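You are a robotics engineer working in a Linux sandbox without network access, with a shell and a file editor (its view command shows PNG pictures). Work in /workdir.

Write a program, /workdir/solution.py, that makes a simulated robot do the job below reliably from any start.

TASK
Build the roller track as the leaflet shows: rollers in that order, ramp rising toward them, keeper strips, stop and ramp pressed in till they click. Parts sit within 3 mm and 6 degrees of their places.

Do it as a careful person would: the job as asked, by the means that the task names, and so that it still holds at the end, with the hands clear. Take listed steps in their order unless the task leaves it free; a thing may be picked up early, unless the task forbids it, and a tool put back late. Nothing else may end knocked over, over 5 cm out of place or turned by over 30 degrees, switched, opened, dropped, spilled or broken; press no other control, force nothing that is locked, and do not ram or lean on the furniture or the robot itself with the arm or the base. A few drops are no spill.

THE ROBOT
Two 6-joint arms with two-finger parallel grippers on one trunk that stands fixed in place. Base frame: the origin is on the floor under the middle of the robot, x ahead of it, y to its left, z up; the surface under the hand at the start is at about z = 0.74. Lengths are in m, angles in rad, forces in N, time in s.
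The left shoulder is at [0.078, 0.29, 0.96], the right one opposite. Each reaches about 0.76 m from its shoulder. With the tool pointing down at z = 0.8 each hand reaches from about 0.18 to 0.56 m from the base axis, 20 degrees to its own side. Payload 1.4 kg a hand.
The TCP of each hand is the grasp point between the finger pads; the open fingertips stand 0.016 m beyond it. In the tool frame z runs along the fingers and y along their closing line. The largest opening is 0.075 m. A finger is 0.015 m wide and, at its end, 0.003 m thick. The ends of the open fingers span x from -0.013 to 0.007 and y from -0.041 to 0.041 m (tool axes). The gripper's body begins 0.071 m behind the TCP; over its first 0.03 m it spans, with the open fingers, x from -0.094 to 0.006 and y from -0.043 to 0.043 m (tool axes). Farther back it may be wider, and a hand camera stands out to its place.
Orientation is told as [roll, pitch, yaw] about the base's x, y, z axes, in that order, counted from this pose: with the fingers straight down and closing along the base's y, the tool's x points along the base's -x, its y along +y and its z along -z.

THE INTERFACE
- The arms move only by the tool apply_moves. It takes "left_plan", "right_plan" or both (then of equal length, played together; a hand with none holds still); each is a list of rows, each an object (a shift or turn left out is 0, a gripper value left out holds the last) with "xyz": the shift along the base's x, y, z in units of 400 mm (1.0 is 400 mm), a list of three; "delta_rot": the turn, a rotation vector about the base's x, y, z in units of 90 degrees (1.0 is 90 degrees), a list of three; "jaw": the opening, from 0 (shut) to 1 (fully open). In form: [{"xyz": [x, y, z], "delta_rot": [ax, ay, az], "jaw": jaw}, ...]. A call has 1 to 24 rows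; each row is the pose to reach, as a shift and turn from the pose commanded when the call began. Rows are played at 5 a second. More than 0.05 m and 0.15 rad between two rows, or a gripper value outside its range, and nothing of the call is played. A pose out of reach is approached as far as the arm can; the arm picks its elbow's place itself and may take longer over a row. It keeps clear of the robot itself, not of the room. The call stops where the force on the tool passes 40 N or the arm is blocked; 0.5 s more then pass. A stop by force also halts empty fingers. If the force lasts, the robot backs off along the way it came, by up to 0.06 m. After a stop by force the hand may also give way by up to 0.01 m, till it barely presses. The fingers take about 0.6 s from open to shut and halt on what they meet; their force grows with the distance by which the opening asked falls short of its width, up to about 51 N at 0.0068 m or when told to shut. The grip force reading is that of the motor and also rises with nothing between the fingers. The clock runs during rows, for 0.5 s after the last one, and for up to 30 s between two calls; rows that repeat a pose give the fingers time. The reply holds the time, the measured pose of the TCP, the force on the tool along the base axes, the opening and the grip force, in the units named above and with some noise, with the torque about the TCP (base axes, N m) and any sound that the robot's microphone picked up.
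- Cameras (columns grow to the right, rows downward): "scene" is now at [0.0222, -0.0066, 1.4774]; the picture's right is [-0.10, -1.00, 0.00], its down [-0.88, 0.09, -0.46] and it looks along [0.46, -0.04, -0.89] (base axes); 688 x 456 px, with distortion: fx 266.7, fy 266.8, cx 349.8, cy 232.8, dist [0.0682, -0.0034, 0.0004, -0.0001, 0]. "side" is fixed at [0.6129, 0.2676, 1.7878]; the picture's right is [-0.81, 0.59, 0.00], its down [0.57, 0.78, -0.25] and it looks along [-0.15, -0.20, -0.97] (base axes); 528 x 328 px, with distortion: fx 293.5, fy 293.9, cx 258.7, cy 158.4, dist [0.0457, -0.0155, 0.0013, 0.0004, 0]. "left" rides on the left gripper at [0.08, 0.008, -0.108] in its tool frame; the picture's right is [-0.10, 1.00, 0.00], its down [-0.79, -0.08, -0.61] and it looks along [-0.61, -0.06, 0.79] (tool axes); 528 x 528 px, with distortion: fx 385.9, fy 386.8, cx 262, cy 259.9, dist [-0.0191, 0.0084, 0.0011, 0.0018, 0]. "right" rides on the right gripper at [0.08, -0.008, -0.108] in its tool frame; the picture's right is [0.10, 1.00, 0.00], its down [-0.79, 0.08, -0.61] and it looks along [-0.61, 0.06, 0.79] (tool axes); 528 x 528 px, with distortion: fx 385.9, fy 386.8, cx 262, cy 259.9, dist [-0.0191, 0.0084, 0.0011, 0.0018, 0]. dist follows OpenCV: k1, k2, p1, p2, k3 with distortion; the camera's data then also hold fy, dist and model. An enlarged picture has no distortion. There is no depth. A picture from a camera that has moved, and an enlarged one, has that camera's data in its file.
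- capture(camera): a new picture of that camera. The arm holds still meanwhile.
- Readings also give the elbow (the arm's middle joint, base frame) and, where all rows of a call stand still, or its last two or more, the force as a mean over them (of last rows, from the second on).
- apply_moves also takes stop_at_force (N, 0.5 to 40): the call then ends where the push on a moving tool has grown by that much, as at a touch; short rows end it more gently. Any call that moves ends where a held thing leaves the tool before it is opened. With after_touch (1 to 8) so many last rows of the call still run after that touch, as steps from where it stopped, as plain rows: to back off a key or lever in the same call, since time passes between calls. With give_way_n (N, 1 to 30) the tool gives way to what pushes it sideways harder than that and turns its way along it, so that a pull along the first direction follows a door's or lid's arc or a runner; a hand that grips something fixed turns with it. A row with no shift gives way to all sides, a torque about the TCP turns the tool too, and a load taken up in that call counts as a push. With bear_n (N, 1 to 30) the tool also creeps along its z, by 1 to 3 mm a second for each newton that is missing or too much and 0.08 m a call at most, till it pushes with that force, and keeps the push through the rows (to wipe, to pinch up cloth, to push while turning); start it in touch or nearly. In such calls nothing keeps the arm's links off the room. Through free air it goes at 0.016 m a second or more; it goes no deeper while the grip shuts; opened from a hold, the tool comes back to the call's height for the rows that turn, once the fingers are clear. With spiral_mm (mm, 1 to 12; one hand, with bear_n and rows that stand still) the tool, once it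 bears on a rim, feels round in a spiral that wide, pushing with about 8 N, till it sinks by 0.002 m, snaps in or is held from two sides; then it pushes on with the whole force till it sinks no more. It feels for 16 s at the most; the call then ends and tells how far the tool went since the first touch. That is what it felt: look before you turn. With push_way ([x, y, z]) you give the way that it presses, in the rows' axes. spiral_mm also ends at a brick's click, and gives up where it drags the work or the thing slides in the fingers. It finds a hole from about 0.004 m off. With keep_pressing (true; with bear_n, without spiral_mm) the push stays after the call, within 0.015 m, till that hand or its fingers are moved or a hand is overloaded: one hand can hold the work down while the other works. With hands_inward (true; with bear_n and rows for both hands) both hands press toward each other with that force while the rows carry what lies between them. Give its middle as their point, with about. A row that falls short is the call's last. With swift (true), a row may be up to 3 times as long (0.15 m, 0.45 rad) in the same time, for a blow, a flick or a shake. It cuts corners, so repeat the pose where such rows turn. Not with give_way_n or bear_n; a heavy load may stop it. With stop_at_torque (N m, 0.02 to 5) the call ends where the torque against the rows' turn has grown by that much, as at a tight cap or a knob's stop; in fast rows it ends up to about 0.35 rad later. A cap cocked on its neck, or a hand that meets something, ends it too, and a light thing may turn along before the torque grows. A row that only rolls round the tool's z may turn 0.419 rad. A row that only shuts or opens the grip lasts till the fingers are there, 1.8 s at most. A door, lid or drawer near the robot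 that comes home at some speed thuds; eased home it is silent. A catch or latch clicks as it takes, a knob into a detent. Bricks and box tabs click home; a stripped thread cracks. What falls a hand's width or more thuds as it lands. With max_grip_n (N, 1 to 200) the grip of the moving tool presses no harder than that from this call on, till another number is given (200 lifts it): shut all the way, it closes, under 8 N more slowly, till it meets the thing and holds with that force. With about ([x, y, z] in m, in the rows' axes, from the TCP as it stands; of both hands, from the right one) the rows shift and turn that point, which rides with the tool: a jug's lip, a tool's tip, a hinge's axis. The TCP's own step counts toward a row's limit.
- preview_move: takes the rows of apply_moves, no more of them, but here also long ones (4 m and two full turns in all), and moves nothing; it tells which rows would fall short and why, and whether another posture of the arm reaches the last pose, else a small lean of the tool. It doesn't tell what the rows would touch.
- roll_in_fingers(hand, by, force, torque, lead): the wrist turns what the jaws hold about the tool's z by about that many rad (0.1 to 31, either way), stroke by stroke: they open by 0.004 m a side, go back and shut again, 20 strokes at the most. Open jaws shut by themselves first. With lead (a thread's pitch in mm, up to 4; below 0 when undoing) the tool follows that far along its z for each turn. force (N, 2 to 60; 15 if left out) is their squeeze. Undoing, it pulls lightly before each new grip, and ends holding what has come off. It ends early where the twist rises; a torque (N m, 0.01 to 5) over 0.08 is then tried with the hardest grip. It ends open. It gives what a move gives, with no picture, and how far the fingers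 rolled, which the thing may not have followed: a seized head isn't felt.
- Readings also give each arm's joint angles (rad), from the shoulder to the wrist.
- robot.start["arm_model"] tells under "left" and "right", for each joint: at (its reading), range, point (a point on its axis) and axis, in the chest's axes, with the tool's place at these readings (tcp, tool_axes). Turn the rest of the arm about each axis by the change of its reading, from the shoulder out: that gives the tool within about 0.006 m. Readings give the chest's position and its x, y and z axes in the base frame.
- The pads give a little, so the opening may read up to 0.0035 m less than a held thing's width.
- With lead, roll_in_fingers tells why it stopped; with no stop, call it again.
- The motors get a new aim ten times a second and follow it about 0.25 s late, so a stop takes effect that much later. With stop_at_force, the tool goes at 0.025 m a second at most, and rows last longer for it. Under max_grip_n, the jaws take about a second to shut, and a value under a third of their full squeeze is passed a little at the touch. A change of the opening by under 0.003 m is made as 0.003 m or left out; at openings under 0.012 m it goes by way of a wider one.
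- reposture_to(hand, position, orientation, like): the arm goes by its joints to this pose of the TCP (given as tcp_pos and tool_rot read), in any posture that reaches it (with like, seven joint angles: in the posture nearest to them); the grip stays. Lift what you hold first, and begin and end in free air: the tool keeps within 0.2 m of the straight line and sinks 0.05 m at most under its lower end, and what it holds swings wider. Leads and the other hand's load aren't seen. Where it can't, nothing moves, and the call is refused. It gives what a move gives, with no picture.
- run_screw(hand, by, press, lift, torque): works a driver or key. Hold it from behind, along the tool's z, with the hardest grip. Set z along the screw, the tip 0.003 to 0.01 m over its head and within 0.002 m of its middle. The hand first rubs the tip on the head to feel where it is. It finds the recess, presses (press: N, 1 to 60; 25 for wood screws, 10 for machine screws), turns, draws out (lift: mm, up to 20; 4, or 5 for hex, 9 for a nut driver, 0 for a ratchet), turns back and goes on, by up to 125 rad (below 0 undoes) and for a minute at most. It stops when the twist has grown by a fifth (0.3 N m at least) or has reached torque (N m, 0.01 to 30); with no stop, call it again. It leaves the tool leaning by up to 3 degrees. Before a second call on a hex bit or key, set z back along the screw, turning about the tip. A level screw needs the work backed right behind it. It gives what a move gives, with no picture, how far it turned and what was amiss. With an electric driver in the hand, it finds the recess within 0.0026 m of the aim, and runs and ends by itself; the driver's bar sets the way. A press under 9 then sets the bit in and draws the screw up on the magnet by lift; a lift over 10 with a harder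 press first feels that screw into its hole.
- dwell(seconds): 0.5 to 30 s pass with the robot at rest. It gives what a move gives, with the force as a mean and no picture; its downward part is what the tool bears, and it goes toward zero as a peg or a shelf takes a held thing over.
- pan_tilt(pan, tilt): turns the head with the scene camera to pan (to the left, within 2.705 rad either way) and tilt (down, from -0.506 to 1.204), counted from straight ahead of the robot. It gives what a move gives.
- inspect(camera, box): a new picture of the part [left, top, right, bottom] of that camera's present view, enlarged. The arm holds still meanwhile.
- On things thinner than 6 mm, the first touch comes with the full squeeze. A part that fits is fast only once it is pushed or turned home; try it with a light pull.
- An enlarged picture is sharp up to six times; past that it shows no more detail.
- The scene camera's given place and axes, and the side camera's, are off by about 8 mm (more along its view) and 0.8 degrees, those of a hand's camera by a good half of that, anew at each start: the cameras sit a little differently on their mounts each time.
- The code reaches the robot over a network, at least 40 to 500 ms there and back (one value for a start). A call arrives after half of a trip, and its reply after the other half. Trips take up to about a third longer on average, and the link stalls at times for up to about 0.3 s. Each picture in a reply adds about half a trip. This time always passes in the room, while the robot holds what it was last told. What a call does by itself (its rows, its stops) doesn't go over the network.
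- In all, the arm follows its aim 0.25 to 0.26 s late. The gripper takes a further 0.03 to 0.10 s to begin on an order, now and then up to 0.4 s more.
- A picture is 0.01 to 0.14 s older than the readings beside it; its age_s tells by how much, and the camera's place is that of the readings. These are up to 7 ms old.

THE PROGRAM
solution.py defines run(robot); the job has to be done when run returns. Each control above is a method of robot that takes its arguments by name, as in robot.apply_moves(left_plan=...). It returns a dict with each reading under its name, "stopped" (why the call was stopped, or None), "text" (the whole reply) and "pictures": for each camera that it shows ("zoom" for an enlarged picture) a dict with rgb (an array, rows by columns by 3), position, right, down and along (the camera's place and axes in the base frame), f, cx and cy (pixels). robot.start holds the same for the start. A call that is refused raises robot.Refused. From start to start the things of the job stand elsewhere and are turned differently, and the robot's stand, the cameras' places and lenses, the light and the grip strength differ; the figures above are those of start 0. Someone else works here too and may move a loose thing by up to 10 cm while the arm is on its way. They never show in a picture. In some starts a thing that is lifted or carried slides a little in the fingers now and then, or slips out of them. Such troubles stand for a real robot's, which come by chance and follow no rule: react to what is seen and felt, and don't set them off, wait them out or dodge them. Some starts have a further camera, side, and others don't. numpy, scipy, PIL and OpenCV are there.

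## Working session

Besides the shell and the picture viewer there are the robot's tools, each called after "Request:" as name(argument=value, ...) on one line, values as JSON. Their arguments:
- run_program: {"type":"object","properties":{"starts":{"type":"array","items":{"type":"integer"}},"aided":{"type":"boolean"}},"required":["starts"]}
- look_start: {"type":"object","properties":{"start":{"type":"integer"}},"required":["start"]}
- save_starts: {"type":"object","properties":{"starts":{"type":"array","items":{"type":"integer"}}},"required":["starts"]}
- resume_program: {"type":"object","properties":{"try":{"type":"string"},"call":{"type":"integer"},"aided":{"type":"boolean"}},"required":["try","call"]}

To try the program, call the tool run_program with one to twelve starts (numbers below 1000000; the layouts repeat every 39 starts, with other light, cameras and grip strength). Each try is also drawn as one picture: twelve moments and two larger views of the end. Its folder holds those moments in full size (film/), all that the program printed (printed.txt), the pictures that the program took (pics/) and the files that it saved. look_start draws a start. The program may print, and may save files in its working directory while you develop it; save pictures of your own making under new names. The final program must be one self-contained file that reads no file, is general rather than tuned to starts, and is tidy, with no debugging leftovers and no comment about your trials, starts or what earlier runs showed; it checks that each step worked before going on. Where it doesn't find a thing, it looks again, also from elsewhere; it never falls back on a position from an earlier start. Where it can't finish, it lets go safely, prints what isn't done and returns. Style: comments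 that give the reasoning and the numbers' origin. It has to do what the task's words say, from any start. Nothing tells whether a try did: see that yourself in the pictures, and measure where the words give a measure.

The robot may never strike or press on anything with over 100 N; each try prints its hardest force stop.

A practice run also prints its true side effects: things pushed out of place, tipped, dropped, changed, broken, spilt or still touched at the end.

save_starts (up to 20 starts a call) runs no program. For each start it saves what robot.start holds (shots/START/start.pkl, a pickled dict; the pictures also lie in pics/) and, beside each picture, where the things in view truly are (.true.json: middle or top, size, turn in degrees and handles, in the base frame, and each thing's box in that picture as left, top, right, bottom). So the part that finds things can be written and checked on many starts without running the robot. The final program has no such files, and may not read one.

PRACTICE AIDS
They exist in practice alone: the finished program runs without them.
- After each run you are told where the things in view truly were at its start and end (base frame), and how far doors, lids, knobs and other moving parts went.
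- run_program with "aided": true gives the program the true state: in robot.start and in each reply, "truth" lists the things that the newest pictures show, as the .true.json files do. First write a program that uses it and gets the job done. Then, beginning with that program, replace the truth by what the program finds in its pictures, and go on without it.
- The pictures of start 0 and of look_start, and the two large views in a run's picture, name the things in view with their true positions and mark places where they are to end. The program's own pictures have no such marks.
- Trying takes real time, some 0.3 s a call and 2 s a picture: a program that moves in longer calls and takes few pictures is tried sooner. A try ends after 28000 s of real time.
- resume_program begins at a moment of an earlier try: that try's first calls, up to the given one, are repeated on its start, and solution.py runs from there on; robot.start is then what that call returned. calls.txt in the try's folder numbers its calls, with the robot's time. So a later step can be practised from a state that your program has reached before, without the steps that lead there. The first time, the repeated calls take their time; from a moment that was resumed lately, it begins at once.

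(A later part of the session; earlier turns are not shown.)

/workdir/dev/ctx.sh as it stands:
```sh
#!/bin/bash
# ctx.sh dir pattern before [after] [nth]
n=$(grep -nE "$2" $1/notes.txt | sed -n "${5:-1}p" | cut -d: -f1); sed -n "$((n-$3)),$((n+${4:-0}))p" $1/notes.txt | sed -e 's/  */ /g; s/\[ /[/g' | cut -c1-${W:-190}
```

Request:
run_program(starts=[3011,3014,3015,3016,3017,3018,3019,3020,3021,3022], aided=true)

```text
start 3011: the program ran to its end; ended at 1654 s after 857 calls; force stops 0; side effects: none; picture: runs/054_start3011/film.png
truly, at the start (base frame, m): track channel middle [0.345, 0.05, 0.756], turned -90.0 degrees; plain roller middle [0.256, 0.385, 0.763], turned 0.0 degrees; brake roller middle [0.322, -0.285, 0.763], turned 0.0 degrees; plain roller middle [0.387, 0.385, 0.763], turned 0.0 degrees; plain roller middle [0.454, 0.385, 0.763], turned 0.0 degrees; brake roller middle [0.453, -0.285, 0.763], turned 0.0 degrees; plain roller middle [0.387, -0.285, 0.763], turned 0.0 degrees; plain roller middle [0.255, -0.285, 0.763], turned 0.0 degrees; entry roller middle [0.321, 0.385, 0.763], turned 0.0 degrees; keeper strip middle [0.428, 0.221, 0.763], turned 107.0 degrees; keeper strip middle [0.489, 0.185, 0.763], turned -90.0 degrees; keeper strip middle [0.208, -0.263, 0.747], turned -93.0 degrees; keeper strip middle [0.565, 0.168, 0.745], turned -93.0 degrees; carton stop middle [0.241, -0.066, 0.751], turned 119.0 degrees; entry ramp middle [0.23, 0.184, 0.755], turned -61.0 degrees; leaflet middle [0.724, 0.284, 0.873], turned -93.0 degrees
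truly, at the end (base frame, m): track channel middle [0.344, 0.05, 0.756], turned -90.0 degrees; plain roller middle [0.344, 0.232, 0.765], turned -90.0 degrees; brake roller middle [0.344, 0.18, 0.765], turned 90.0 degrees; plain roller middle [0.344, 0.128, 0.765], turned -90.0 degrees; plain roller middle [0.344, 0.076, 0.765], turned -89.0 degrees; brake roller middle [0.344, 0.024, 0.765], turned 90.0 degrees; plain roller middle [0.344, -0.028, 0.765], turned 90.0 degrees; plain roller middle [0.344, -0.08, 0.765], turned 90.0 degrees; entry roller middle [0.344, -0.132, 0.765], turned -89.0 degrees; keeper strip middle [0.372, 0.154, 0.762], turned 90.0 degrees; keeper strip middle [0.316, -0.054, 0.762], turned 90.0 degrees; keeper strip middle [0.187, -0.333, 0.745], turned -90.0 degrees; keeper strip middle [0.372, -0.054, 0.762], turned 90.0 degrees; carton stop middle [0.241, -0.066, 0.751], turned 119.0 degrees; entry ramp middle [0.23, 0.184, 0.755], turned -61.0 degrees
Setback: no way to take the keeper strip
Setback: a pose is out of reach
Setback: no way to take the keeper strip
Setback: a pose is out of reach
Setback: a pose is out of reach
Setback: no way to take the keeper strip
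Setback: a pose is out of reach
Setback: no way to take the keeper strip
Setback: a pose is out of reach
Setback: stopped in row 2 (right hand): the arm was blocked (arm near the robot's body); the commanded pose is now the measured one
Setback: no way to take the keeper strip
Setback: a pose is out of reach
Setback: no way to take the keeper strip
Setback: a pose is out of reach
Setback: stopped in row 1 (right hand): the arm was blocked (arm near the robot's body); the commanded pose is now the measured one
Setback: no way to take the keeper strip
Setback: a pose is out of reach
Setback: no way to take the keeper strip
Setback: a pose is out of reach
Setback: no way to take the keeper strip
Setback: a pose is out of reach
Setback: no way to take the keeper strip
Setback: no way to take the keeper strip
Setback: no way to take the keeper strip
Setback: no way to take the keeper strip
Setback: no way to take the keeper strip
Setback: no way to take the keeper strip
Setback: no way to take the keeper strip
Setback: a pose is out of reach
Setback: a pose is out of reach
Gave up: a pose is out of reach
Not done: keeper strip, stop, ramp
troubles 31 real 1213 cpu 274

start 3014: the program ran to its end; ended at 1765 s after 836 calls; force stops 0; side effects: none; picture: runs/054_start3014/film.png
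truly, at the start (base frame, m): track channel middle [0.397, -0.083, 0.756], turned -94.0 degrees; plain roller middle [0.306, 0.285, 0.763], turned 0.0 degrees; brake roller middle [0.372, -0.385, 0.763], turned 0.0 degrees; plain roller middle [0.437, 0.285, 0.763], turned 0.0 degrees; plain roller middle [0.504, 0.285, 0.763], turned 0.0 degrees; brake roller middle [0.503, -0.385, 0.763], turned 0.0 degrees; plain roller middle [0.437, -0.385, 0.763], turned 0.0 degrees; plain roller middle [0.305, -0.385, 0.763], turned 0.0 degrees; entry roller middle [0.371, 0.285, 0.763], turned 0.0 degrees; keeper strip middle [0.491, 0.085, 0.763], turned -90.0 degrees; keeper strip middle [0.621, 0.191, 0.745], turned 111.0 degrees; keeper strip middle [0.453, -0.147, 0.747], turned -95.0 degrees; keeper strip middle [0.556, -0.36, 0.747], turned 94.0 degrees; carton stop middle [0.265, -0.212, 0.751], turned -62.0 degrees; entry ramp middle [0.261, 0.022, 0.755], turned -74.0 degrees
truly, at the end (base frame, m): track channel middle [0.396, -0.071, 0.756], turned -94.0 degrees; plain roller middle [0.397, -0.045, 0.765], turned -93.0 degrees; brake roller middle [0.403, 0.059, 0.765], turned 86.0 degrees; plain roller middle [0.406, 0.11, 0.765], turned -94.0 degrees; plain roller middle [0.4, 0.007, 0.765], turned -94.0 degrees; brake roller middle [0.393, -0.097, 0.765], turned 86.0 degrees; plain roller middle [0.387, -0.201, 0.765], turned -94.0 degrees; plain roller middle [0.391, -0.149, 0.765], turned 86.0 degrees; entry roller middle [0.384, -0.252, 0.765], turned -94.0 degrees; keeper strip middle [0.43, 0.031, 0.762], turned -94.0 degrees; keeper strip middle [0.374, 0.034, 0.762], turned 86.0 degrees; keeper strip middle [0.417, -0.176, 0.762], turned -94.0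 degrees; keeper strip middle [0.361, -0.173, 0.762], turned -94.0 degrees; carton stop middle [0.41, 0.154, 0.778], turned -94.0 degrees; entry ramp middle [0.382, -0.293, 0.764], turned -94.0 degrees
Setback: the channel is not where it was
Setback: the stop is not where it was
The roller track is built.
troubles 2 real 1148 cpu 171

start 3015: the program ran to its end; ended at 1799 s after 808 calls; force stops 0; side effects: none; picture: runs/054_start3015/film.png
truly, at the start (base frame, m): track channel middle [0.503, 0.041, 0.756], turned 87.0 degrees; plain roller middle [0.406, 0.385, 0.763], turned 0.0 degrees; brake roller middle [0.472, -0.285, 0.763], turned 0.0 degrees; plain roller middle [0.537, 0.385, 0.763], turned 0.0 degrees; plain roller middle [0.604, 0.385, 0.763], turned 0.0 degrees; brake roller middle [0.603, -0.285, 0.763], turned 0.0 degrees; plain roller middle [0.537, -0.285, 0.763], turned 0.0 degrees; plain roller middle [0.405, -0.285, 0.763], turned 0.0 degrees; entry roller middle [0.471, 0.385, 0.763], turned 0.0 degrees; keeper strip middle [0.591, 0.185, 0.763], turned -90.0 degrees; keeper strip middle [0.639, 0.185, 0.763], turned -90.0 degrees; keeper strip middle [0.593, -0.052, 0.764], turned -84.0 degrees; keeper strip middle [0.358, -0.089, 0.745], turned -79.0 degrees; carton stop middle [0.698, -0.011, 0.751], turned 25.0 degrees; entry ramp middle [0.373, 0.074, 0.755], turned 50.0 degrees
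truly, at the end (base frame, m): track channel middle [0.501, 0.04, 0.756], turned 87.0 degrees; plain roller middle [0.505, 0.118, 0.765], turned -93.0 degrees; brake roller middle [0.495, -0.09, 0.765], turned 87.0 degrees; plain roller middle [0.508, 0.17, 0.765], turned 87.0 degrees; plain roller middle [0.5, 0.014, 0.765], turned -93.0 degrees; brake roller middle [0.502, 0.066, 0.765], turned 87.0 degrees; plain roller middle [0.497, -0.038, 0.765], turned 87.0 degrees; plain roller middle [0.493, -0.142, 0.765], turned 87.0 degrees; entry roller middle [0.51, 0.221, 0.765], turned -93.0 degrees; keeper strip middle [0.478, 0.145, 0.762], turned -93.0 degrees; keeper strip middle [0.534, 0.142, 0.762], turned -93.0 degrees; keeper strip middle [0.525, -0.065, 0.762], turned -93.0 degrees; keeper strip middle [0.469, -0.063, 0.762], turned 87.0 degrees; carton stop middle [0.491, -0.185, 0.778], turned -93.0 degrees; entry ramp middle [0.512, 0.261, 0.764], turned 87.0 degrees
The roller track is built.
troubles 0 real 1100 cpu 157

start 3016: the program ran to its end; ended at 1641 s after 797 calls; force stops 0; side effects: none; picture: runs/054_start3016/film.png
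truly, at the start (base frame, m): track channel middle [0.375, -0.097, 0.756], turned 88.0 degrees; plain roller middle [0.306, 0.235, 0.763], turned 0.0 degrees; brake roller middle [0.372, -0.435, 0.763], turned 0.0 degrees; plain roller middle [0.437, 0.235, 0.763], turned 0.0 degrees; plain roller middle [0.504, 0.235, 0.763], turned 0.0 degrees; brake roller middle [0.503, -0.435, 0.763], turned 0.0 degrees; plain roller middle [0.437, -0.435, 0.763], turned 0.0 degrees; plain roller middle [0.305, -0.435, 0.763], turned 0.0 degrees; entry roller middle [0.371, 0.235, 0.763], turned 0.0 degrees; keeper strip middle [0.636, 0.085, 0.745], turned -85.0 degrees; keeper strip middle [0.539, 0.035, 0.763], turned -90.0 degrees; keeper strip middle [0.49, -0.235, 0.763], turned -90.0 degrees; keeper strip middle [0.523, -0.26, 0.763], turned -90.0 degrees; carton stop middle [0.614, -0.115, 0.751], turned 172.0 degrees; entry ramp middle [0.258, 0.141, 0.755], turned -129.0 degrees
truly, at the end (base frame, m): track channel middle [0.374, -0.097, 0.756], turned 88.0 degrees; plain roller middle [0.373, -0.123, 0.765], turned -92.0 degrees; brake roller middle [0.375, -0.071, 0.765], turned 88.0 degrees; plain roller middle [0.379, 0.032, 0.765], turned -92.0 degrees; plain roller middle [0.377, -0.02, 0.765], turned -92.0 degrees; brake roller middle [0.369, -0.227, 0.765], turned 87.0 degrees; plain roller middle [0.371, -0.175, 0.765], turned 88.0 degrees; plain roller middle [0.367, -0.279, 0.765], turned 88.0 degrees; entry roller middle [0.381, 0.084, 0.765], turned -92.0 degrees; keeper strip middle [0.398, -0.202, 0.762], turned 88.0 degrees; keeper strip middle [0.406, 0.005, 0.762], turned 88.0 degrees; keeper strip middle [0.342, -0.2, 0.762], turned 88.0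 degrees; keeper strip middle [0.351, 0.008, 0.762], turned -92.0 degrees; carton stop middle [0.366, -0.322, 0.778], turned -93.0 degrees; entry ramp middle [0.383, 0.125, 0.764], turned 88.0 degrees
The roller track is built.
troubles 0 real 1049 cpu 141

start 3017: the program ran to its end; ended at 1362 s after 754 calls; force stops 0; side effects: none; picture: runs/054_start3017/film.png
truly, at the start (base frame, m): track channel middle [0.463, -0.031, 0.756], turned -94.0 degrees; plain roller middle [0.356, 0.335, 0.763], turned 0.0 degrees; brake roller middle [0.422, -0.335, 0.763], turned 0.0 degrees; plain roller middle [0.487, 0.335, 0.763], turned 0.0 degrees; plain roller middle [0.554, 0.335, 0.763], turned 0.0 degrees; brake roller middle [0.553, -0.335, 0.763], turned 0.0 degrees; plain roller middle [0.487, -0.335, 0.763], turned 0.0 degrees; plain roller middle [0.355, -0.335, 0.763], turned 0.0 degrees; entry roller middle [0.421, 0.335, 0.763], turned 0.0 degrees; keeper strip middle [0.643, 0.075, 0.745], turned 89.0 degrees; keeper strip middle [0.589, 0.135, 0.763], turned -90.0 degrees; keeper strip middle [0.54, -0.135, 0.763], turned -90.0 degrees; keeper strip middle [0.588, -0.135, 0.763], turned -90.0 degrees; carton stop middle [0.307, -0.006, 0.751], turned 37.0 degrees; entry ramp middle [0.634, 0.359, 0.755], turned 178.0 degrees
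truly, at the end (base frame, m): track channel middle [0.463, -0.031, 0.756], turned -95.0 degrees; plain roller middle [0.477, 0.15, 0.765], turned -94.0 degrees; brake roller middle [0.461, -0.057, 0.765], turned 85.0 degrees; plain roller middle [0.47, 0.046, 0.765], turned -94.0 degrees; plain roller middle [0.465, -0.006, 0.765], turned -94.0 degrees; brake roller middle [0.473, 0.098, 0.765], turned 85.0 degrees; plain roller middle [0.453, -0.161, 0.765], turned 85.0 degrees; plain roller middle [0.457, -0.109, 0.765], turned 86.0 degrees; entry roller middle [0.449, -0.212, 0.765], turned -95.0 degrees; keeper strip middle [0.443, 0.074, 0.762], turned 85.0 degrees; keeper strip middle [0.499, 0.07, 0.762], turned -95.0 degrees; keeper strip middle [0.483, -0.137, 0.762], turned -95.0 degrees; keeper strip middle [0.427, -0.133, 0.762], turned 86.0 degrees; carton stop middle [0.481, 0.193, 0.778], turned 85.0 degrees; entry ramp middle [0.446, -0.253, 0.764], turned -94.0 degrees
The roller track is built.
troubles 0 real 961 cpu 147

start 3018: the program ran to its end; ended at 1633 s after 773 calls; force stops 0; side effects: none; picture: runs/054_start3018/film.png
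truly, at the start (base frame, m): track channel middle [0.392, -0.148, 0.756], turned -91.0 degrees; plain roller middle [0.306, 0.235, 0.763], turned 0.0 degrees; brake roller middle [0.372, -0.435, 0.763], turned 0.0 degrees; plain roller middle [0.437, 0.235, 0.763], turned 0.0 degrees; plain roller middle [0.504, 0.235, 0.763], turned 0.0 degrees; brake roller middle [0.503, -0.435, 0.763], turned 0.0 degrees; plain roller middle [0.437, -0.435, 0.763], turned 0.0 degrees; plain roller middle [0.305, -0.435, 0.763], turned 0.0 degrees; entry roller middle [0.371, 0.235, 0.763], turned 0.0 degrees; keeper strip middle [0.583, 0.267, 0.745], turned 81.0 degrees; keeper strip middle [0.556, 0.007, 0.749], turned 165.0 degrees; keeper strip middle [0.49, -0.235, 0.763], turned -90.0 degrees; keeper strip middle [0.583, -0.239, 0.747], turned 76.0 degrees; carton stop middle [0.284, -0.122, 0.751], turned -138.0 degrees; entry ramp middle [0.379, 0.324, 0.755], turned 53.0 degrees
truly, at the end (base frame, m): track channel middle [0.392, -0.148, 0.756], turned -91.0 degrees; plain roller middle [0.393, -0.123, 0.765], turned -91.0 degrees; brake roller middle [0.395, -0.018, 0.765], turned 89.0 degrees; plain roller middle [0.396, 0.033, 0.765], turned -91.0 degrees; plain roller middle [0.394, -0.07, 0.765], turned -91.0 degrees; brake roller middle [0.391, -0.174, 0.765], turned 89.0 degrees; plain roller middle [0.389, -0.278, 0.765], turned -91.0 degrees; plain roller middle [0.39, -0.226, 0.765], turned -91.0 degrees; entry roller middle [0.388, -0.33, 0.765], turned -92.0 degrees; keeper strip middle [0.362, -0.251, 0.762], turned 89.0 degrees; keeper strip middle [0.367, -0.044, 0.762], turned 89.0 degrees; keeper strip middle [0.418, -0.253, 0.762], turned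 89.0 degrees; keeper strip middle [0.423, -0.045, 0.762], turned 89.0 degrees; carton stop middle [0.398, 0.077, 0.778], turned 89.0 degrees; entry ramp middle [0.387, -0.37, 0.764], turned -91.0 degrees
The roller track is built.
troubles 0 real 1072 cpu 145

start 3019: the program ran to its end; ended at 1340 s after 762 calls; force stops 0; side effects: none; picture: runs/054_start3019/film.png
truly, at the start (base frame, m): track channel middle [0.388, -0.074, 0.756], turned 89.0 degrees; plain roller middle [0.306, 0.285, 0.763], turned 0.0 degrees; brake roller middle [0.372, -0.385, 0.763], turned 0.0 degrees; plain roller middle [0.437, 0.285, 0.763], turned 0.0 degrees; plain roller middle [0.504, 0.285, 0.763], turned 0.0 degrees; brake roller middle [0.503, -0.385, 0.763], turned 0.0 degrees; plain roller middle [0.437, -0.385, 0.763], turned 0.0 degrees; plain roller middle [0.305, -0.385, 0.763], turned 0.0 degrees; entry roller middle [0.371, 0.285, 0.763], turned 0.0 degrees; keeper strip middle [0.218, -0.156, 0.745], turned -93.0 degrees; keeper strip middle [0.624, -0.02, 0.745], turned -81.0 degrees; keeper strip middle [0.493, -0.089, 0.763], turned 86.0 degrees; keeper strip middle [0.62, -0.304, 0.745], turned -74.0 degrees; carton stop middle [0.233, -0.397, 0.751], turned 56.0 degrees; entry ramp middle [0.294, 0.019, 0.755], turned 28.0 degrees
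truly, at the end (base frame, m): track channel middle [0.387, -0.074, 0.756], turned 89.0 degrees; plain roller middle [0.386, -0.1, 0.765], turned -91.0 degrees; brake roller middle [0.384, -0.203, 0.765], turned 89.0 degrees; plain roller middle [0.389, 0.004, 0.765], turned -91.0 degrees; plain roller middle [0.391, 0.056, 0.765], turned -91.0 degrees; brake roller middle [0.388, -0.047, 0.765], turned 89.0 degrees; plain roller middle [0.385, -0.151, 0.765], turned 89.0 degrees; plain roller middle [0.383, -0.256, 0.765], turned 89.0 degrees; entry roller middle [0.392, 0.108, 0.765], turned -92.0 degrees; keeper strip middle [0.413, -0.178, 0.762], turned 89.0 degrees; keeper strip middle [0.418, 0.029, 0.762], turned 89.0 degrees; keeper strip middle [0.357, -0.177, 0.762], turned 89.0 degrees; keeper strip middle [0.362, 0.031, 0.762], turned 89.0 degrees; carton stop middle [0.382, -0.299, 0.778], turned -91.0 degrees; entry ramp middle [0.393, 0.148, 0.764], turned 88.0 degrees
The roller track is built.
troubles 0 real 970 cpu 150

start 3020: the program ran to its end; ended at 1650 s after 829 calls; force stops 0; side effects: none; picture: runs/054_start3020/film.png
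truly, at the start (base frame, m): track channel middle [0.382, -0.144, 0.756], turned -91.0 degrees; plain roller middle [0.306, 0.185, 0.763], turned 0.0 degrees; brake roller middle [0.372, -0.485, 0.763], turned 0.0 degrees; plain roller middle [0.437, 0.185, 0.763], turned 0.0 degrees; plain roller middle [0.504, 0.185, 0.763], turned 0.0 degrees; brake roller middle [0.503, -0.485, 0.763], turned 0.0 degrees; plain roller middle [0.437, -0.485, 0.763], turned 0.0 degrees; plain roller middle [0.305, -0.485, 0.763], turned 0.0 degrees; entry roller middle [0.371, 0.185, 0.763], turned 0.0 degrees; keeper strip middle [0.6, -0.002, 0.745], turned 92.0 degrees; keeper strip middle [0.496, -0.015, 0.763], turned -111.0 degrees; keeper strip middle [0.491, -0.285, 0.763], turned -90.0 degrees; keeper strip middle [0.539, -0.285, 0.763], turned -90.0 degrees; carton stop middle [0.622, -0.163, 0.751], turned -53.0 degrees; entry ramp middle [0.278, -0.194, 0.755], turned 167.0 degrees
truly, at the end (base frame, m): track channel middle [0.382, -0.144, 0.756], turned -91.0 degrees; plain roller middle [0.379, -0.274, 0.765], turned -91.0 degrees; brake roller middle [0.385, -0.014, 0.765], turned 89.0 degrees; plain roller middle [0.383, -0.067, 0.765], turned -91.0 degrees; plain roller middle [0.386, 0.037, 0.765], turned -91.0 degrees; brake roller middle [0.381, -0.171, 0.765], turned 89.0 degrees; plain roller middle [0.383, -0.118, 0.765], turned 89.0 degrees; plain roller middle [0.38, -0.222, 0.765], turned -91.0 degrees; entry roller middle [0.378, -0.326, 0.765], turned -91.0 degrees; keeper strip middle [0.357, -0.04, 0.762], turned 89.0 degrees; keeper strip middle [0.413, -0.041, 0.762], turned -91.0 degrees; keeper strip middle [0.352, -0.247, 0.762],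 turned -91.0 degrees; keeper strip middle [0.408, -0.249, 0.762], turned 89.0 degrees; carton stop middle [0.387, 0.081, 0.778], turned 89.0 degrees; entry ramp middle [0.377, -0.366, 0.764], turned -91.0 degrees
Setback: stopped in row 6 (left hand): the held thing left the tool; the commanded pose is now the measured one
Setback: the ramp is not where it was
The roller track is built.
troubles 2 real 1108 cpu 166

start 3021: the program ran to its end; ended at 1721 s after 806 calls; force stops 0; side effects: none; picture: runs/054_start3021/film.png
truly, at the start (base frame, m): track channel middle [0.392, -0.012, 0.756], turned -90.0 degrees; plain roller middle [0.306, 0.335, 0.763], turned 0.0 degrees; brake roller middle [0.372, -0.335, 0.763], turned 0.0 degrees; plain roller middle [0.437, 0.335, 0.763], turned 0.0 degrees; plain roller middle [0.504, 0.335, 0.763], turned 0.0 degrees; brake roller middle [0.503, -0.335, 0.763], turned 0.0 degrees; plain roller middle [0.437, -0.335, 0.763], turned 0.0 degrees; plain roller middle [0.305, -0.335, 0.763], turned 0.0 degrees; entry roller middle [0.371, 0.335, 0.763], turned 0.0 degrees; keeper strip middle [0.597, 0.241, 0.747], turned -114.0 degrees; keeper strip middle [0.46, 0.126, 0.747], turned -89.0 degrees; keeper strip middle [0.218, -0.375, 0.745], turned 90.0 degrees; keeper strip middle [0.601, -0.135, 0.745], turned -89.0 degrees; carton stop middle [0.257, 0.013, 0.751], turned 97.0 degrees; entry ramp middle [0.25, -0.154, 0.755], turned 128.0 degrees
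truly, at the end (base frame, m): track channel middle [0.392, -0.013, 0.756], turned -90.0 degrees; plain roller middle [0.393, 0.17, 0.765], turned -91.0 degrees; brake roller middle [0.392, -0.038, 0.765], turned 90.0 degrees; plain roller middle [0.393, 0.065, 0.765], turned -91.0 degrees; plain roller middle [0.392, 0.013, 0.765], turned -90.0 degrees; brake roller middle [0.393, 0.117, 0.765], turned 89.0 degrees; plain roller middle [0.391, -0.091, 0.765], turned 89.0 degrees; plain roller middle [0.391, -0.142, 0.765], turned 90.0 degrees; entry roller middle [0.39, -0.195, 0.765], turned -90.0 degrees; keeper strip middle [0.365, 0.091, 0.762], turned 89.0 degrees; keeper strip middle [0.363, -0.116, 0.762], turned 90.0 degrees; keeper strip middle [0.421, 0.091, 0.762], turned -90.0 degrees; keeper strip middle [0.419, -0.117, 0.762], turned -90.0 degrees; carton stop middle [0.394, 0.212, 0.778], turned 89.0 degrees; entry ramp middle [0.39, -0.235, 0.764], turned -90.0 degrees
The roller track is built.
troubles 0 real 1137 cpu 161

start 3022: the program ran to its end; ended at 1542 s after 796 calls; force stops 0; side effects: none; picture: runs/054_start3022/film.png
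truly, at the start (base frame, m): track channel middle [0.387, -0.078, 0.756], turned -90.0 degrees; plain roller middle [0.306, 0.235, 0.763], turned 0.0 degrees; brake roller middle [0.372, -0.435, 0.763], turned 0.0 degrees; plain roller middle [0.437, 0.235, 0.763], turned 0.0 degrees; plain roller middle [0.504, 0.235, 0.763], turned 0.0 degrees; brake roller middle [0.503, -0.435, 0.763], turned 0.0 degrees; plain roller middle [0.437, -0.435, 0.763], turned 0.0 degrees; plain roller middle [0.305, -0.435, 0.763], turned 0.0 degrees; entry roller middle [0.371, 0.235, 0.763], turned 0.0 degrees; keeper strip middle [0.59, 0.135, 0.747], turned 75.0 degrees; keeper strip middle [0.487, 0.034, 0.763], turned -69.0 degrees; keeper strip middle [0.588, -0.157, 0.745], turned 97.0 degrees; keeper strip middle [0.615, -0.466, 0.745], turned -73.0 degrees; carton stop middle [0.231, -0.395, 0.751], turned -99.0 degrees; entry ramp middle [0.308, -0.007, 0.755], turned -159.0 degrees
truly, at the end (base frame, m): track channel middle [0.386, -0.078, 0.756], turned -89.0 degrees; plain roller middle [0.385, -0.051, 0.765], turned -89.0 degrees; brake roller middle [0.386, -0.103, 0.765], turned 90.0 degrees; plain roller middle [0.384, 0.104, 0.765], turned -89.0 degrees; plain roller middle [0.385, 0.0, 0.765], turned -89.0 degrees; brake roller middle [0.384, 0.052, 0.765], turned 90.0 degrees; plain roller middle [0.387, -0.207, 0.765], turned -90.0 degrees; plain roller middle [0.386, -0.156, 0.765], turned 91.0 degrees; entry roller middle [0.387, -0.259, 0.765], turned -89.0 degrees; keeper strip middle [0.415, -0.181, 0.762], turned -89.0 degrees; keeper strip middle [0.413, 0.026, 0.762], turned -89.0 degrees; keeper strip middle [0.359, -0.182, 0.762], turned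 91.0 degrees; keeper strip middle [0.357, 0.026, 0.762], turned 91.0 degrees; carton stop middle [0.384, 0.147, 0.778], turned -90.0 degrees; entry ramp middle [0.388, -0.3, 0.764], turned -89.0 degrees
Setback: no way on for the red roller
The roller track is built.
troubles 1 real 1080 cpu 167
```

```bash
cd /workdir; W=220 dev/ctx.sh runs/054_start3011 "drag depth" 4 60 1 | cut -c1-220
```

```text
 press 18 [-3.7 2.4 -4.2] [2.1 1.6 22. ]
 >> 498 apply_moves heard: snap
 press 24 [-5.3 3.7 -8.1] [3.2 -0.4 27.2]
pressed True -0.3 [([0.372, -0.054, 0.762], 90.0, 0)]
 drag depth 0 38 17.6
 drag depth 1 171 6.4
drag keeper strip right [0.212 -0.353 0.765] [-0.34 -0.03 -0.94] [0. -0.07 0. ]
 settle right 1 [-0.4 0. -0.1] 0.28
 loose keeper strip [0.8 0.49 0.8 0.87] 0.87 [-0.7 9.2 -0.1] [1.2 -0.4 -2.9] up 8.1
 #76 loose call 508
 pulled [-19. -54. 0.] [-1. 3.3 8.9]
 pulled [-19. -65. 0.] [-1.4 2.8 8.5]
 pulled [-19. -72. 1.] [0.1 3.2 8.3]
 channel again [0.73 0.73 0.56 0.56] [1. 0.4 0. 0. 0. 0. ]
 review [('blu*', 0.81), ('red*', 0.75), ('red*', 0.73), ('whi*', 0.81), ('whi*', 0.77), ('whi*', 0.75), ('whi*', 0.74), ('whi*', 0.73), ('kee*', 0.82), ('kee*', 0.86), ('kee*', 0.79), ('kee+', 0.43), ('sto', 0.73), ('ra
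 #77 view call 524
pick keeper strip right cost 8.3 [0.19 -0.331 0.759] w13 tip[52 0 32] dir[-0.17 0. -0.98] lean20
 settle right 0 [1.7 -0.9 1.3] 0.68
 loose keeper strip [-0.12 -0.16 -0.11 -0.13 0.46] 0.82 [117.1 0.4 -136.2] [-2.4 -8.6 -14.4] up 7.5
 #78 loose call 529
TROUBLE no way to take the keeper strip
 >> 532 apply_moves right hand out of reach, approached as far as the arm can: row 1 (row 1: the arm would meet the robot's body; short by 0.008 m and 0.0 rad)
TROUBLE a pose is out of reach
 regained [0.2 0.1 -0.2 0.1 0. 0. ]
 channel again [0.73 0.73 0.56 0.55] [1. 0.5 0. -0. -0. 0. ]
 review [('blu*', 0.81), ('red*', 0.75), ('red*', 0.73), ('whi*', 0.81), ('whi*', 0.77), ('whi*', 0.75), ('whi*', 0.74), ('whi*', 0.73), ('kee*', 0.82), ('kee*', 0.86), ('kee*', 0.79), ('kee+', 0.42), ('sto', 0.73), ('ra
 #79 view call 544
pick keeper strip right cost 8.5 [0.19 -0.331 0.759] w13 tip[-52 0 32] dir[0.17 0. -0.98] lean20
 settle right 0 [2.2 -0.9 0.2] 0.44
 loose keeper strip [-0.18 -0.06 0.05 -0.05 0.63] 0.82 [117. 0.7 -136.6] [-2.4 -7.5 -14.1] up 7.6
 #80 loose call 549
TROUBLE no way to take the keeper strip
 >> 551 apply_moves right hand out of reach, approached as far as the arm can: row 1 (row 1: the arm would meet the robot's body; short by 0.004 m and 0.0 rad)
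 >> 552 apply_moves right hand out of reach, approached as far as the arm can: row 1 (row 1: the arm would meet the robot's body; short by 0.028 m and 0.0 rad)
TROUBLE a pose is out of reach
 >> 555 apply_moves right hand out of reach, approached as far as the arm can: row 1 (row 1: the arm would meet the robot's body; short by 0.012 m and 0.0 rad)
TROUBLE a pose is out of reach
 regained [0.6 0.9 -0.2 0.1 0.1 -0. ]
 channel again [0.73 0.73 0.56 0.56] [1. 0.5 0. -0. 0. 0. ]
 review [('blu*', 0.81), ('red*', 0.75), ('red*', 0.73), ('whi*', 0.81), ('whi*', 0.77), ('whi*', 0.75), ('whi*', 0.74), ('whi*', 0.73), ('kee*', 0.82), ('kee*', 0.86), ('kee*', 0.79), ('kee+', 0.41), ('sto', 0.73), ('ra
 #81 view call 567
pick keeper strip right cost 8.7 [0.19 -0.331 0.759] w13 tip[0 0 32] dir[-0.34 0. -0.94] lean20
 settle right 0 [1.2 -0.7 0.6] 0.53
 loose keeper strip [-0.12 -0.09 -0.12 0.1 0.62] 0.94 [117.2 0.6 -136.5] [-2.5 -10.8 -15.5] up 7.7
 #82 loose call 572
TROUBLE no way to take the keeper strip
 >> 575 apply_moves right hand out of reach, approached as far as the arm can: row 1 (row 1: the arm would meet the robot's body; short by 0.008 m and 0.0 rad)
TROUBLE a pose is out of reach
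 regained [0.4 0.1 -0.2 -0. 0.1 -0. ]
 channel again [0.74 0.73 0.56 0.56] [1. 0.5 0. -0. -0. 0. ]
 review [('blu*', 0.81), ('red*', 0.75), ('red*', 0.73), ('whi*', 0.81), ('whi*', 0.77), ('whi*', 0.75), ('whi*', 0.74), ('whi*', 0.73), ('kee*', 0.82), ('kee*', 0.86), ('kee*', 0.79), ('kee+', 0.43), ('sto', 0.73), ('ra
 #83 view call 587
pick keeper strip right cost 8.9 [0.19 -0.331 0.759] w13 tip[0 0 32] dir[-0.34 0. -0.94] lean20
 settle right 0 [2.4 0.1 -0.2] 0.52
 loose keeper strip [-0.06 -0.02 -0.05 0.41 0.94] 0.87 [0.2 -83.2 0.6] [-2.5 -4.4 -15. ] up 8.0
 #84 loose call 592
TROUBLE no way to take the keeper strip
 >> 594 apply_moves right hand out of reach, approached as far as the arm can: row 1 (row 1: the arm would meet the robot's body; short by 0.005 m and 0.0 rad)
 >> 595 apply_moves right hand out of reach, approached as far as the arm can: row 1 (row 1: the arm would meet the robot's body; short by 0.025 m and 0.0 rad)
TROUBLE a pose is out of reach
 >> 597 apply_moves stopped in row 1 (right hand): the arm was blocked (arm near the robot's body); the commanded pose is now the measured one
 >> 598 apply_moves stopped in row 2 (right hand): the arm was blocked (arm near the robot's body); the commanded pose is now the measured one
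TROUBLE stopped in row 2 (right hand): the arm was blocked (arm near the robot's body); the commanded pose is now the measured one
 regained [0.1 0.6 -0.1 0. -0.1 -0.1]
 channel again [0.74 0.74 0.56 0.56] [1. 0.5 0. 0. -0. 0. ]
```

```bash
cd /workdir; cat src/55_arm.py
```

```text
# ---------------------------------------------------------------- an arm

# The hand cameras as the pictures' data place them on the tool.
MOUNTS = {"left": pose(rot([-0.4963, -0.5476, 1.6021]), [0.08, 0.0077, -0.107]),
          "right": pose(rot([-0.5335, -0.4839, 1.4159]), [0.08, -0.0079, -0.1075])}
# What may be off between readings and truth, as standard deviations: the shoulder's place and
# turn, the joints' zeros, their give under load (rad per N m, about GIVE), the camera's mount.
GIVE = np.array([0, 0.001, 0.002, 0.01, 0.015, 0.005])
ARM_DOUBT = np.r_[np.array([12, 8, 6]) * MM, np.array([0.8, 1.2, 0.8]) * DEG,
                  np.array([0.7, 1.3, 1.3, 3.5, 2, 2.5]) * DEG, 0.5 * GIVE + 0.0007,
                  np.array([2.3, 2.3, 5.4]) * MM, [0.45 * DEG] * 3]
LAG = np.array([0.005, 0.012, 0.010, 0.007, 0.007, 0.007])  # rad by which friction holds each joint back
STIFFNESS = np.array([78, 76, 72, 13, 10, 10])  # N m for each rad between aim and reading, from the force readings
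RUN_UP = 0.025  # a fine move ends by sinking this far
ROUND_TIP = np.array([[0.02, 0, TIP], [-0.02, 0, TIP], [0, 0.02, TIP], [0, -0.02, TIP]])


class Trouble(Exception):
    """A step didn't go as planned."""


class Link:
    """The robot, and its newest readings."""

    def __init__(self, robot):
        self.robot, self.last = robot, robot.start
        self.snaps = self.pops = 0  # how many parts were heard going home, and coming out again

    def call(self, control, **arguments):
        try:
            self.last = getattr(self.robot, control)(**arguments)
        except self.robot.Refused as refusal:
            raise Trouble(refusal) from refusal
        heard = " ".join(line for line in self.last["text"].splitlines() if "heard" in line)
        self.snaps += heard.count("snap") + heard.count("click")
        self.pops += heard.count("pop")
        return self.last

    def picture(self, camera):
        return Picture(self.robot.capture(camera=camera)["pictures"][camera])

    def enlarged(self, camera, part):
        return Picture(self.robot.inspect(camera=camera, box=[int(b) for b in part])["pictures"]["zoom"])


class Arm:
    """Poses named T are true ones, in the frame of the survey; q and aim are as the robot counts them."""

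    def __init__(self, link, hand):
        self.link, self.hand = link, hand
        self.aim = self.reading
        self.fault = np.zeros(len(ARM_DOUBT))
        self.doubt = np.diag(ARM_DOUBT ** 2)
        self.lag, self.side, self.runs = LAG.copy(), np.ones(6), 0  # of the approaches at the present place
        self.retreat = None  # while the hand is at the other one: its way out, and the fingers' opening for that
        self.shunned = []  # poses at which something went wrong
        self.adrift = False  # a stop has reset the aim, to a pose that is only roughly known
        self.shoulder = shift(0.06, 0.3 * SIDE[hand], 0.96)
        self.held = self.width = None  # the part in the fingers, and its width there
        self.grip = self.meant = None  # its pose in the tool's frame: as last seen, and as it was meant

    def read(self, name):
        return np.array(self.link.last[f"{self.hand}_{name}"], float)

    @property
    def reading(self):
        roll, pitch, yaw = self.read("tool_rot")
        return pose(rot_z(yaw) @ rot_y(pitch) @ rot_x(roll) @ DOWN, self.read("tcp_pos"))

    @property
    def q(self):
        return joint_angles(self.hand, self.reading)[0]

    @property
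    def gap(self):
        return float(self.read("finger_gap"))

    @property
    def base(self):
        return self.shoulder @ motion(self.fault[:6]) @ inv(self.shoulder)

    @property
    def mount(self):
        return MOUNTS[self.hand] @ motion(self.fault[18:])

    @property
    def T(self):
        return self.tool_at(self.q)

    def bend(self, q):
        """By how much the links' angles differ from the motors'."""
        return self.fault[6:12] + (GIVE + self.fault[12:18]) * gravity_torques(self.hand, q)

    def tool_at(self, q):
        return self.base @ chain(self.hand, q + self.bend(q))[0]

    def angles_for(self, T):
        links = joint_angles(self.hand, inv(self.base) @ T)[0]
        return links - self.bend(links - self.bend(links))

    def leeway(self, T, gap=FULL_GAP):
        """How far (rad) the poses T (..., 4, 4) keep the arm from its joints' ends, from full stretch
        and from the robot's body; 0.1 m counts as 1 rad there."""
        shape, T = T.shape[:-2], T.reshape(-1, 4, 4)
        links, slack = joint_angles(self.hand, inv(self.base) @ T)
        q = links - self.bend(np.array([0, 1.0, 1.0, 0.9, 1.57, 0]))
        straight = np.minimum(q[:, 2], links[:, 2]) - np.arctan2(0.06, 0.245) - WORKING_BEND
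        straight = np.where(straight > 0, straight, 4 * (slack - 0.008))
        leeway = np.minimum(np.minimum(q - Q_LOW, Q_HIGH - q).min(1), straight)
        # The body must be clear of the hand where it truly is, and where the robot takes it to be.
        i = np.flatnonzero((T[:, 0, 3] < 0.4) & (leeway > -0.2))
        if len(i):
            rooms = [body_room(self.hand, at, q[i], np.broadcast_to(gap, len(T))[i])
                     for at in (T[i], tool_poses(self.hand, q[i]))]
            leeway[i] = np.minimum(leeway[i], 10 * (np.minimum(rooms[0] + 0.004, rooms[1]) - 0.003))
        return leeway.reshape(shape)

    def camera_slopes(self, q):
        """The camera's pose, and its small motions (own frame) by each fault and by each joint."""
        T, P, A = chain(self.hand, q + self.bend(q))
        camera = T @ self.mount
        joints = adjoint(inv(camera)) @ np.vstack([np.cross(P, A).T, A.T])
        camera = self.base @ camera
        base = adjoint(inv(camera) @ self.base @ self.shoulder)
        return camera, np.hstack([base, joints, joints * gravity_torques(self.hand, q), np.eye(6)]), joints

    def look(self):
        """A picture of the hand's camera, placed by the arm's model."""
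        pic = self.link.picture(self.hand)
        pic.at = self.T @ self.mount
        return pic

    def within_reach(self, T):
        """The pose near T that keeps each joint off its ends; a row out of reach would cut the call short."""
        return chain(self.hand, np.clip(joint_angles(self.hand, T)[0], Q_LOW + 0.02, Q_HIGH - 0.02))[0]

    def play(self, aims, jaw=None, may_stop=False, **options):
        """Goes through the aims, with rows put in where two lie too far apart for one step."""
        aims, rows = [self.within_reach(T) for T in aims], []
        for a, b in zip([self.aim] + aims, aims):
            far, turn = apart(a, b)
            n = int(max(far / 0.04, turn / 0.13)) + 1
            rows += [self.within_reach(blend(a, b, (i + 1) / n)) for i in range(n)]
        while rows:
            now, rows = rows[:20], rows[20:]
            plan = [{"xyz": list((T - self.aim)[:3, 3] / 0.4),
                     "delta_rot": list(log_rot(T[:3, :3] @ self.aim[:3, :3].T) / (np.pi / 2))} for T in now]
            if jaw is not None:
                for row in plan:
                    row["jaw"] = float(np.clip(jaw / FULL_GAP, 0, 1))
            reply = self.link.call("apply_moves", **{self.hand + "_plan": plan}, **options)
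            self.aim = now[-1]
            if reply["stopped"] or "out of reach" in reply["text"]:
                self.aim, self.adrift = self.reading, True
                if not may_stop:
                    raise Trouble(reply["stopped"] or "a pose is out of reach")
                break
            if self.eased_off():
                note("   eased off")
                self.aim, self.adrift = self.reading, True
                break

    def eased_off(self):
        """An overloaded arm eases off without a word. Neither its pose nor its load then fits the aim."""
        T, points, axes = chain(self.hand, self.q)
        loads = np.cross(axes, T[:3, 3] - points) @ self.read("ft_force") + axes @ self.read("torque")
        unbent = chain(self.hand, self.q - loads / STIFFNESS)[0]
        return min(apart(self.aim, T)[0], apart(self.aim, unbent)[0]) > 0.025 + 0.3 * apart(T, unbent)[0]

    def regain_aim(self):
        """Rows count from the commanded pose, which a stop leaves unknown; this control sets it outright."""
        here = self.reading
        self.link.call("reposture_to", hand=self.hand, position=list(self.read("tcp_pos")),
                       orientation=list(self.read("tool_rot")), like=list(self.read("joint angles")))
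        note(" regained", mmdeg(inv(here) @ self.reading))
        self.aim, self.adrift = here, False

    def aim_for(self, T, lead=0.0):
        return chain(self.hand, self.angles_for(T) + lead)[0]

    def fingers(self, gap, **options):
        self.play([self.aim] * 2, gap, **options)

    def nudge(self, d, steps=1, **options):
        """A straight move from the present aim."""
        self.play([moved(self.aim, np.multiply(d, (i + 1) / steps)) for i in range(steps)], **options)

    def way_to(self, goal, bulge):
        """Poses from here to the goal: the wrist swings round the shoulder, and its joints turn evenly."""
        ends = [inv(self.base) @ T for T in (self.T, goal)]
        wrists = [apply(T, -WRIST_TO_TCP) - self.shoulder[:3, 3] for T in ends]
        a, b = [np.r_[norm(w[:2]), heading(w), w[2], joint_angles(self.hand, T)[0]] for w, T in zip(wrists, ends)]
        n = int(max((apart(*ends)[0] + 2 * bulge) / 0.025, np.abs(b - a).max() / 0.08)) + 1
        way = []
        for t in np.linspace(0, 1, n + 1):
            out, swing, high, *q = a + (b - a) * t
            R, more = chain(self.hand, q)[0][:3, :3], bulge * np.sin(np.pi * t) ** 0.6
            wrist = self.shoulder[:3, 3] + rot_z(swing) @ [out + more, 0, high + more / 2]
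            way.append(self.base @ pose(R, wrist + R @ WRIST_TO_TCP))
        return way

    def travel(self, goal, terrain, clear=0.015, jaw=None):
        """Goes to the goal, no higher than keeps the hand and its load clear of everything."""
        gap = self.gap if jaw is None else jaw
        points = hand_points(max(self.gap, gap))[::2]
        # Reach permitting, there is room for a moving hand to sag by 12 mm, and for its load to swing by 17 degrees.
        sag = np.full(len(points), 0.012)
        if self.held:
            load = apply(self.grip, self.held.kind.skin[::3])
            points, sag = np.vstack([points, load]), np.r_[sag, 0.012 + 0.3 * np.linalg.norm(load, axis=1)]
        ways, clear = [], clear + 0.01 * self.adrift
        for share, bulge in product((1, 0.5, 0), (0, 0.04, 0.08, 0.13)):
            way = self.way_to(goal, bulge)
            lifts = [terrain.shortfall(apply(T, points) - np.outer(share * sag, UP)) + clear for T in way]
            heights = np.array(way)[:, 2, 3] + np.maximum(lifts, 0)
            heights = np.max([np.pad(heights, 2, "edge")[k:k + len(way)] for k in range(5)], axis=0)
            heights = np.minimum(np.maximum.accumulate(heights), np.maximum.accumulate(heights[::-1])[::-1])
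            way = [moved(T, (z - T[2, 3]) * UP) for T, z in zip(way, heights)]
            leeway = self.leeway(np.array(way[1:]), gap)
            cost = np.maximum(0.1 - leeway, 0).sum() + bulge + 1.5 * (1 - share) + 100 * (leeway.min() < -0.15)
            # A load comes no nearer to the mat's edge than it is at the way's ends.
            over = terrain.overhang(np.array(way) @ np.append(load.mean(0), 1)) if self.held else [0]
            over = max(over) - max(over[0], over[-1])
            ways.append((cost + 20 * over, way))
            if leeway.min() > 0.1 and over < 0.01:
                break
        cost, way = min(ways, key=lambda w: w[0])
        if cost > 100:
            raise Trouble("no way within reach")
        # The arm cuts corners, so it rests a row at the top of the lift and before sinking.
        aims = [self.aim_for(T) for T in way[:1] + way + way[-1:] + [goal]]
        self.lag, self.runs = np.clip(0.5 * (self.lag + LAG), 0, 2 * LAG), 0
        self.play(aims[:2])
        self.play(aims[2:], jaw)

    def miss(self, T, points, back=UP):
        """How far the worst of these points of the tool is off; along `back` it matters less."""
        miss = apply(T, points) - apply(self.T, points)
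        return float(np.linalg.norm(miss - 0.6 * np.outer(miss @ back, back), axis=1).max())

    def approach(self, T, back=UP, run=RUN_UP, onward=None):
        """Friction and play leave each joint on the side it came from. So every joint comes from a set side:
        the last stretch is straight, against `back`, or else it is in line with the move to the pose `onward`."""
        q, shares = self.angles_for(T), np.linspace(1, 0, int(run / 0.006) + 1)
        if onward is None:
            stretch = [self.angles_for(moved(T, share * run * back)) for share in shares]
        else:
            stretch = list(q + np.outer(0.6 * shares, q - self.angles_for(onward)))
        before = stretch[0]
        side = np.where(q - before < -0.002, -1, 1)
        self.side, self.runs = side, self.runs * (side == self.side).all()
        swing = before - self.side * np.maximum(4 * LAG - np.abs(q - before), 0)
        way = [before, swing, swing, (swing + before) / 2] + stretch + [q]
        self.play([chain(self.hand, a + self.side * self.lag)[0] for a in way])

    def learn(self, T):
        """Takes in what the last approach missed. The arm lands 0.4 mm off by chance, so the misses are averaged."""
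        if self.adrift:
            self.aim, self.adrift = chain(self.hand, self.q + self.side * self.lag)[0], False
        else:
            self.runs += 1
            self.lag = self.lag + self.side * (self.angles_for(T) - self.q) / min(self.runs + 0.4, 4)

    def settle(self, T, within=0.001, points=ROUND_TIP, back=UP, tries=5, onward=None):
        """Brings these points of the tool to where they lie with the tool at T."""
        for attempt in range(tries + self.adrift):
            self.approach(T, back, onward=onward)
            done = self.miss(T, points, back) < within * (1 + 0.15 * attempt) and not self.adrift
            self.learn(T)
            if done:
                break
        note("  settle", self.hand, attempt, np.round((T - self.T)[:3, 3] * 1e3, 1), "%.2f" % (apart(T, self.T)[1] / DEG))
        if apart(T, self.T)[0] > 0.018:
            raise Trouble("the hand doesn't get to its place")

    def trace(self, way, **options):
        """Goes on from the first of these poses, which the arm has approached, through the others.
        A joint that turns back has to take up its friction from the other side."""
        q = np.array([self.angles_for(T) for T in way])
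        leads = self.side * np.where(self.side * np.diff(q, axis=0) < 0, -0.8 * LAG, self.lag)
        aims = [chain(self.hand, a)[0] for a in q[1:] + leads]
        self.play(aims + aims[-1:], **options)

    def glide(self, start, end, step=0.006, **options):
        n = int(apart(start, end)[0] / step) + 1
        self.trace([blend(start, end, i / n) for i in range(n + 1)], **options)

    def bear(self, q, forces):
        """With the fingertips resting on something at the joint angles q, presses with these forces in turn.
        A plain lower aim would push sideways too, since the joints aren't equally soft."""
        T, points, axes = chain(self.hand, q)
        levers = np.cross(axes, apply(T, TIP * UP) - points)
        torques = np.array(forces) @ levers.T
        angles = q + torques * (1 / STIFFNESS + GIVE) + np.clip(torques / STIFFNESS, -LAG, LAG)
        self.play([chain(self.hand, a)[0] for a in [*angles, angles[-1]]], may_stop=True)
```

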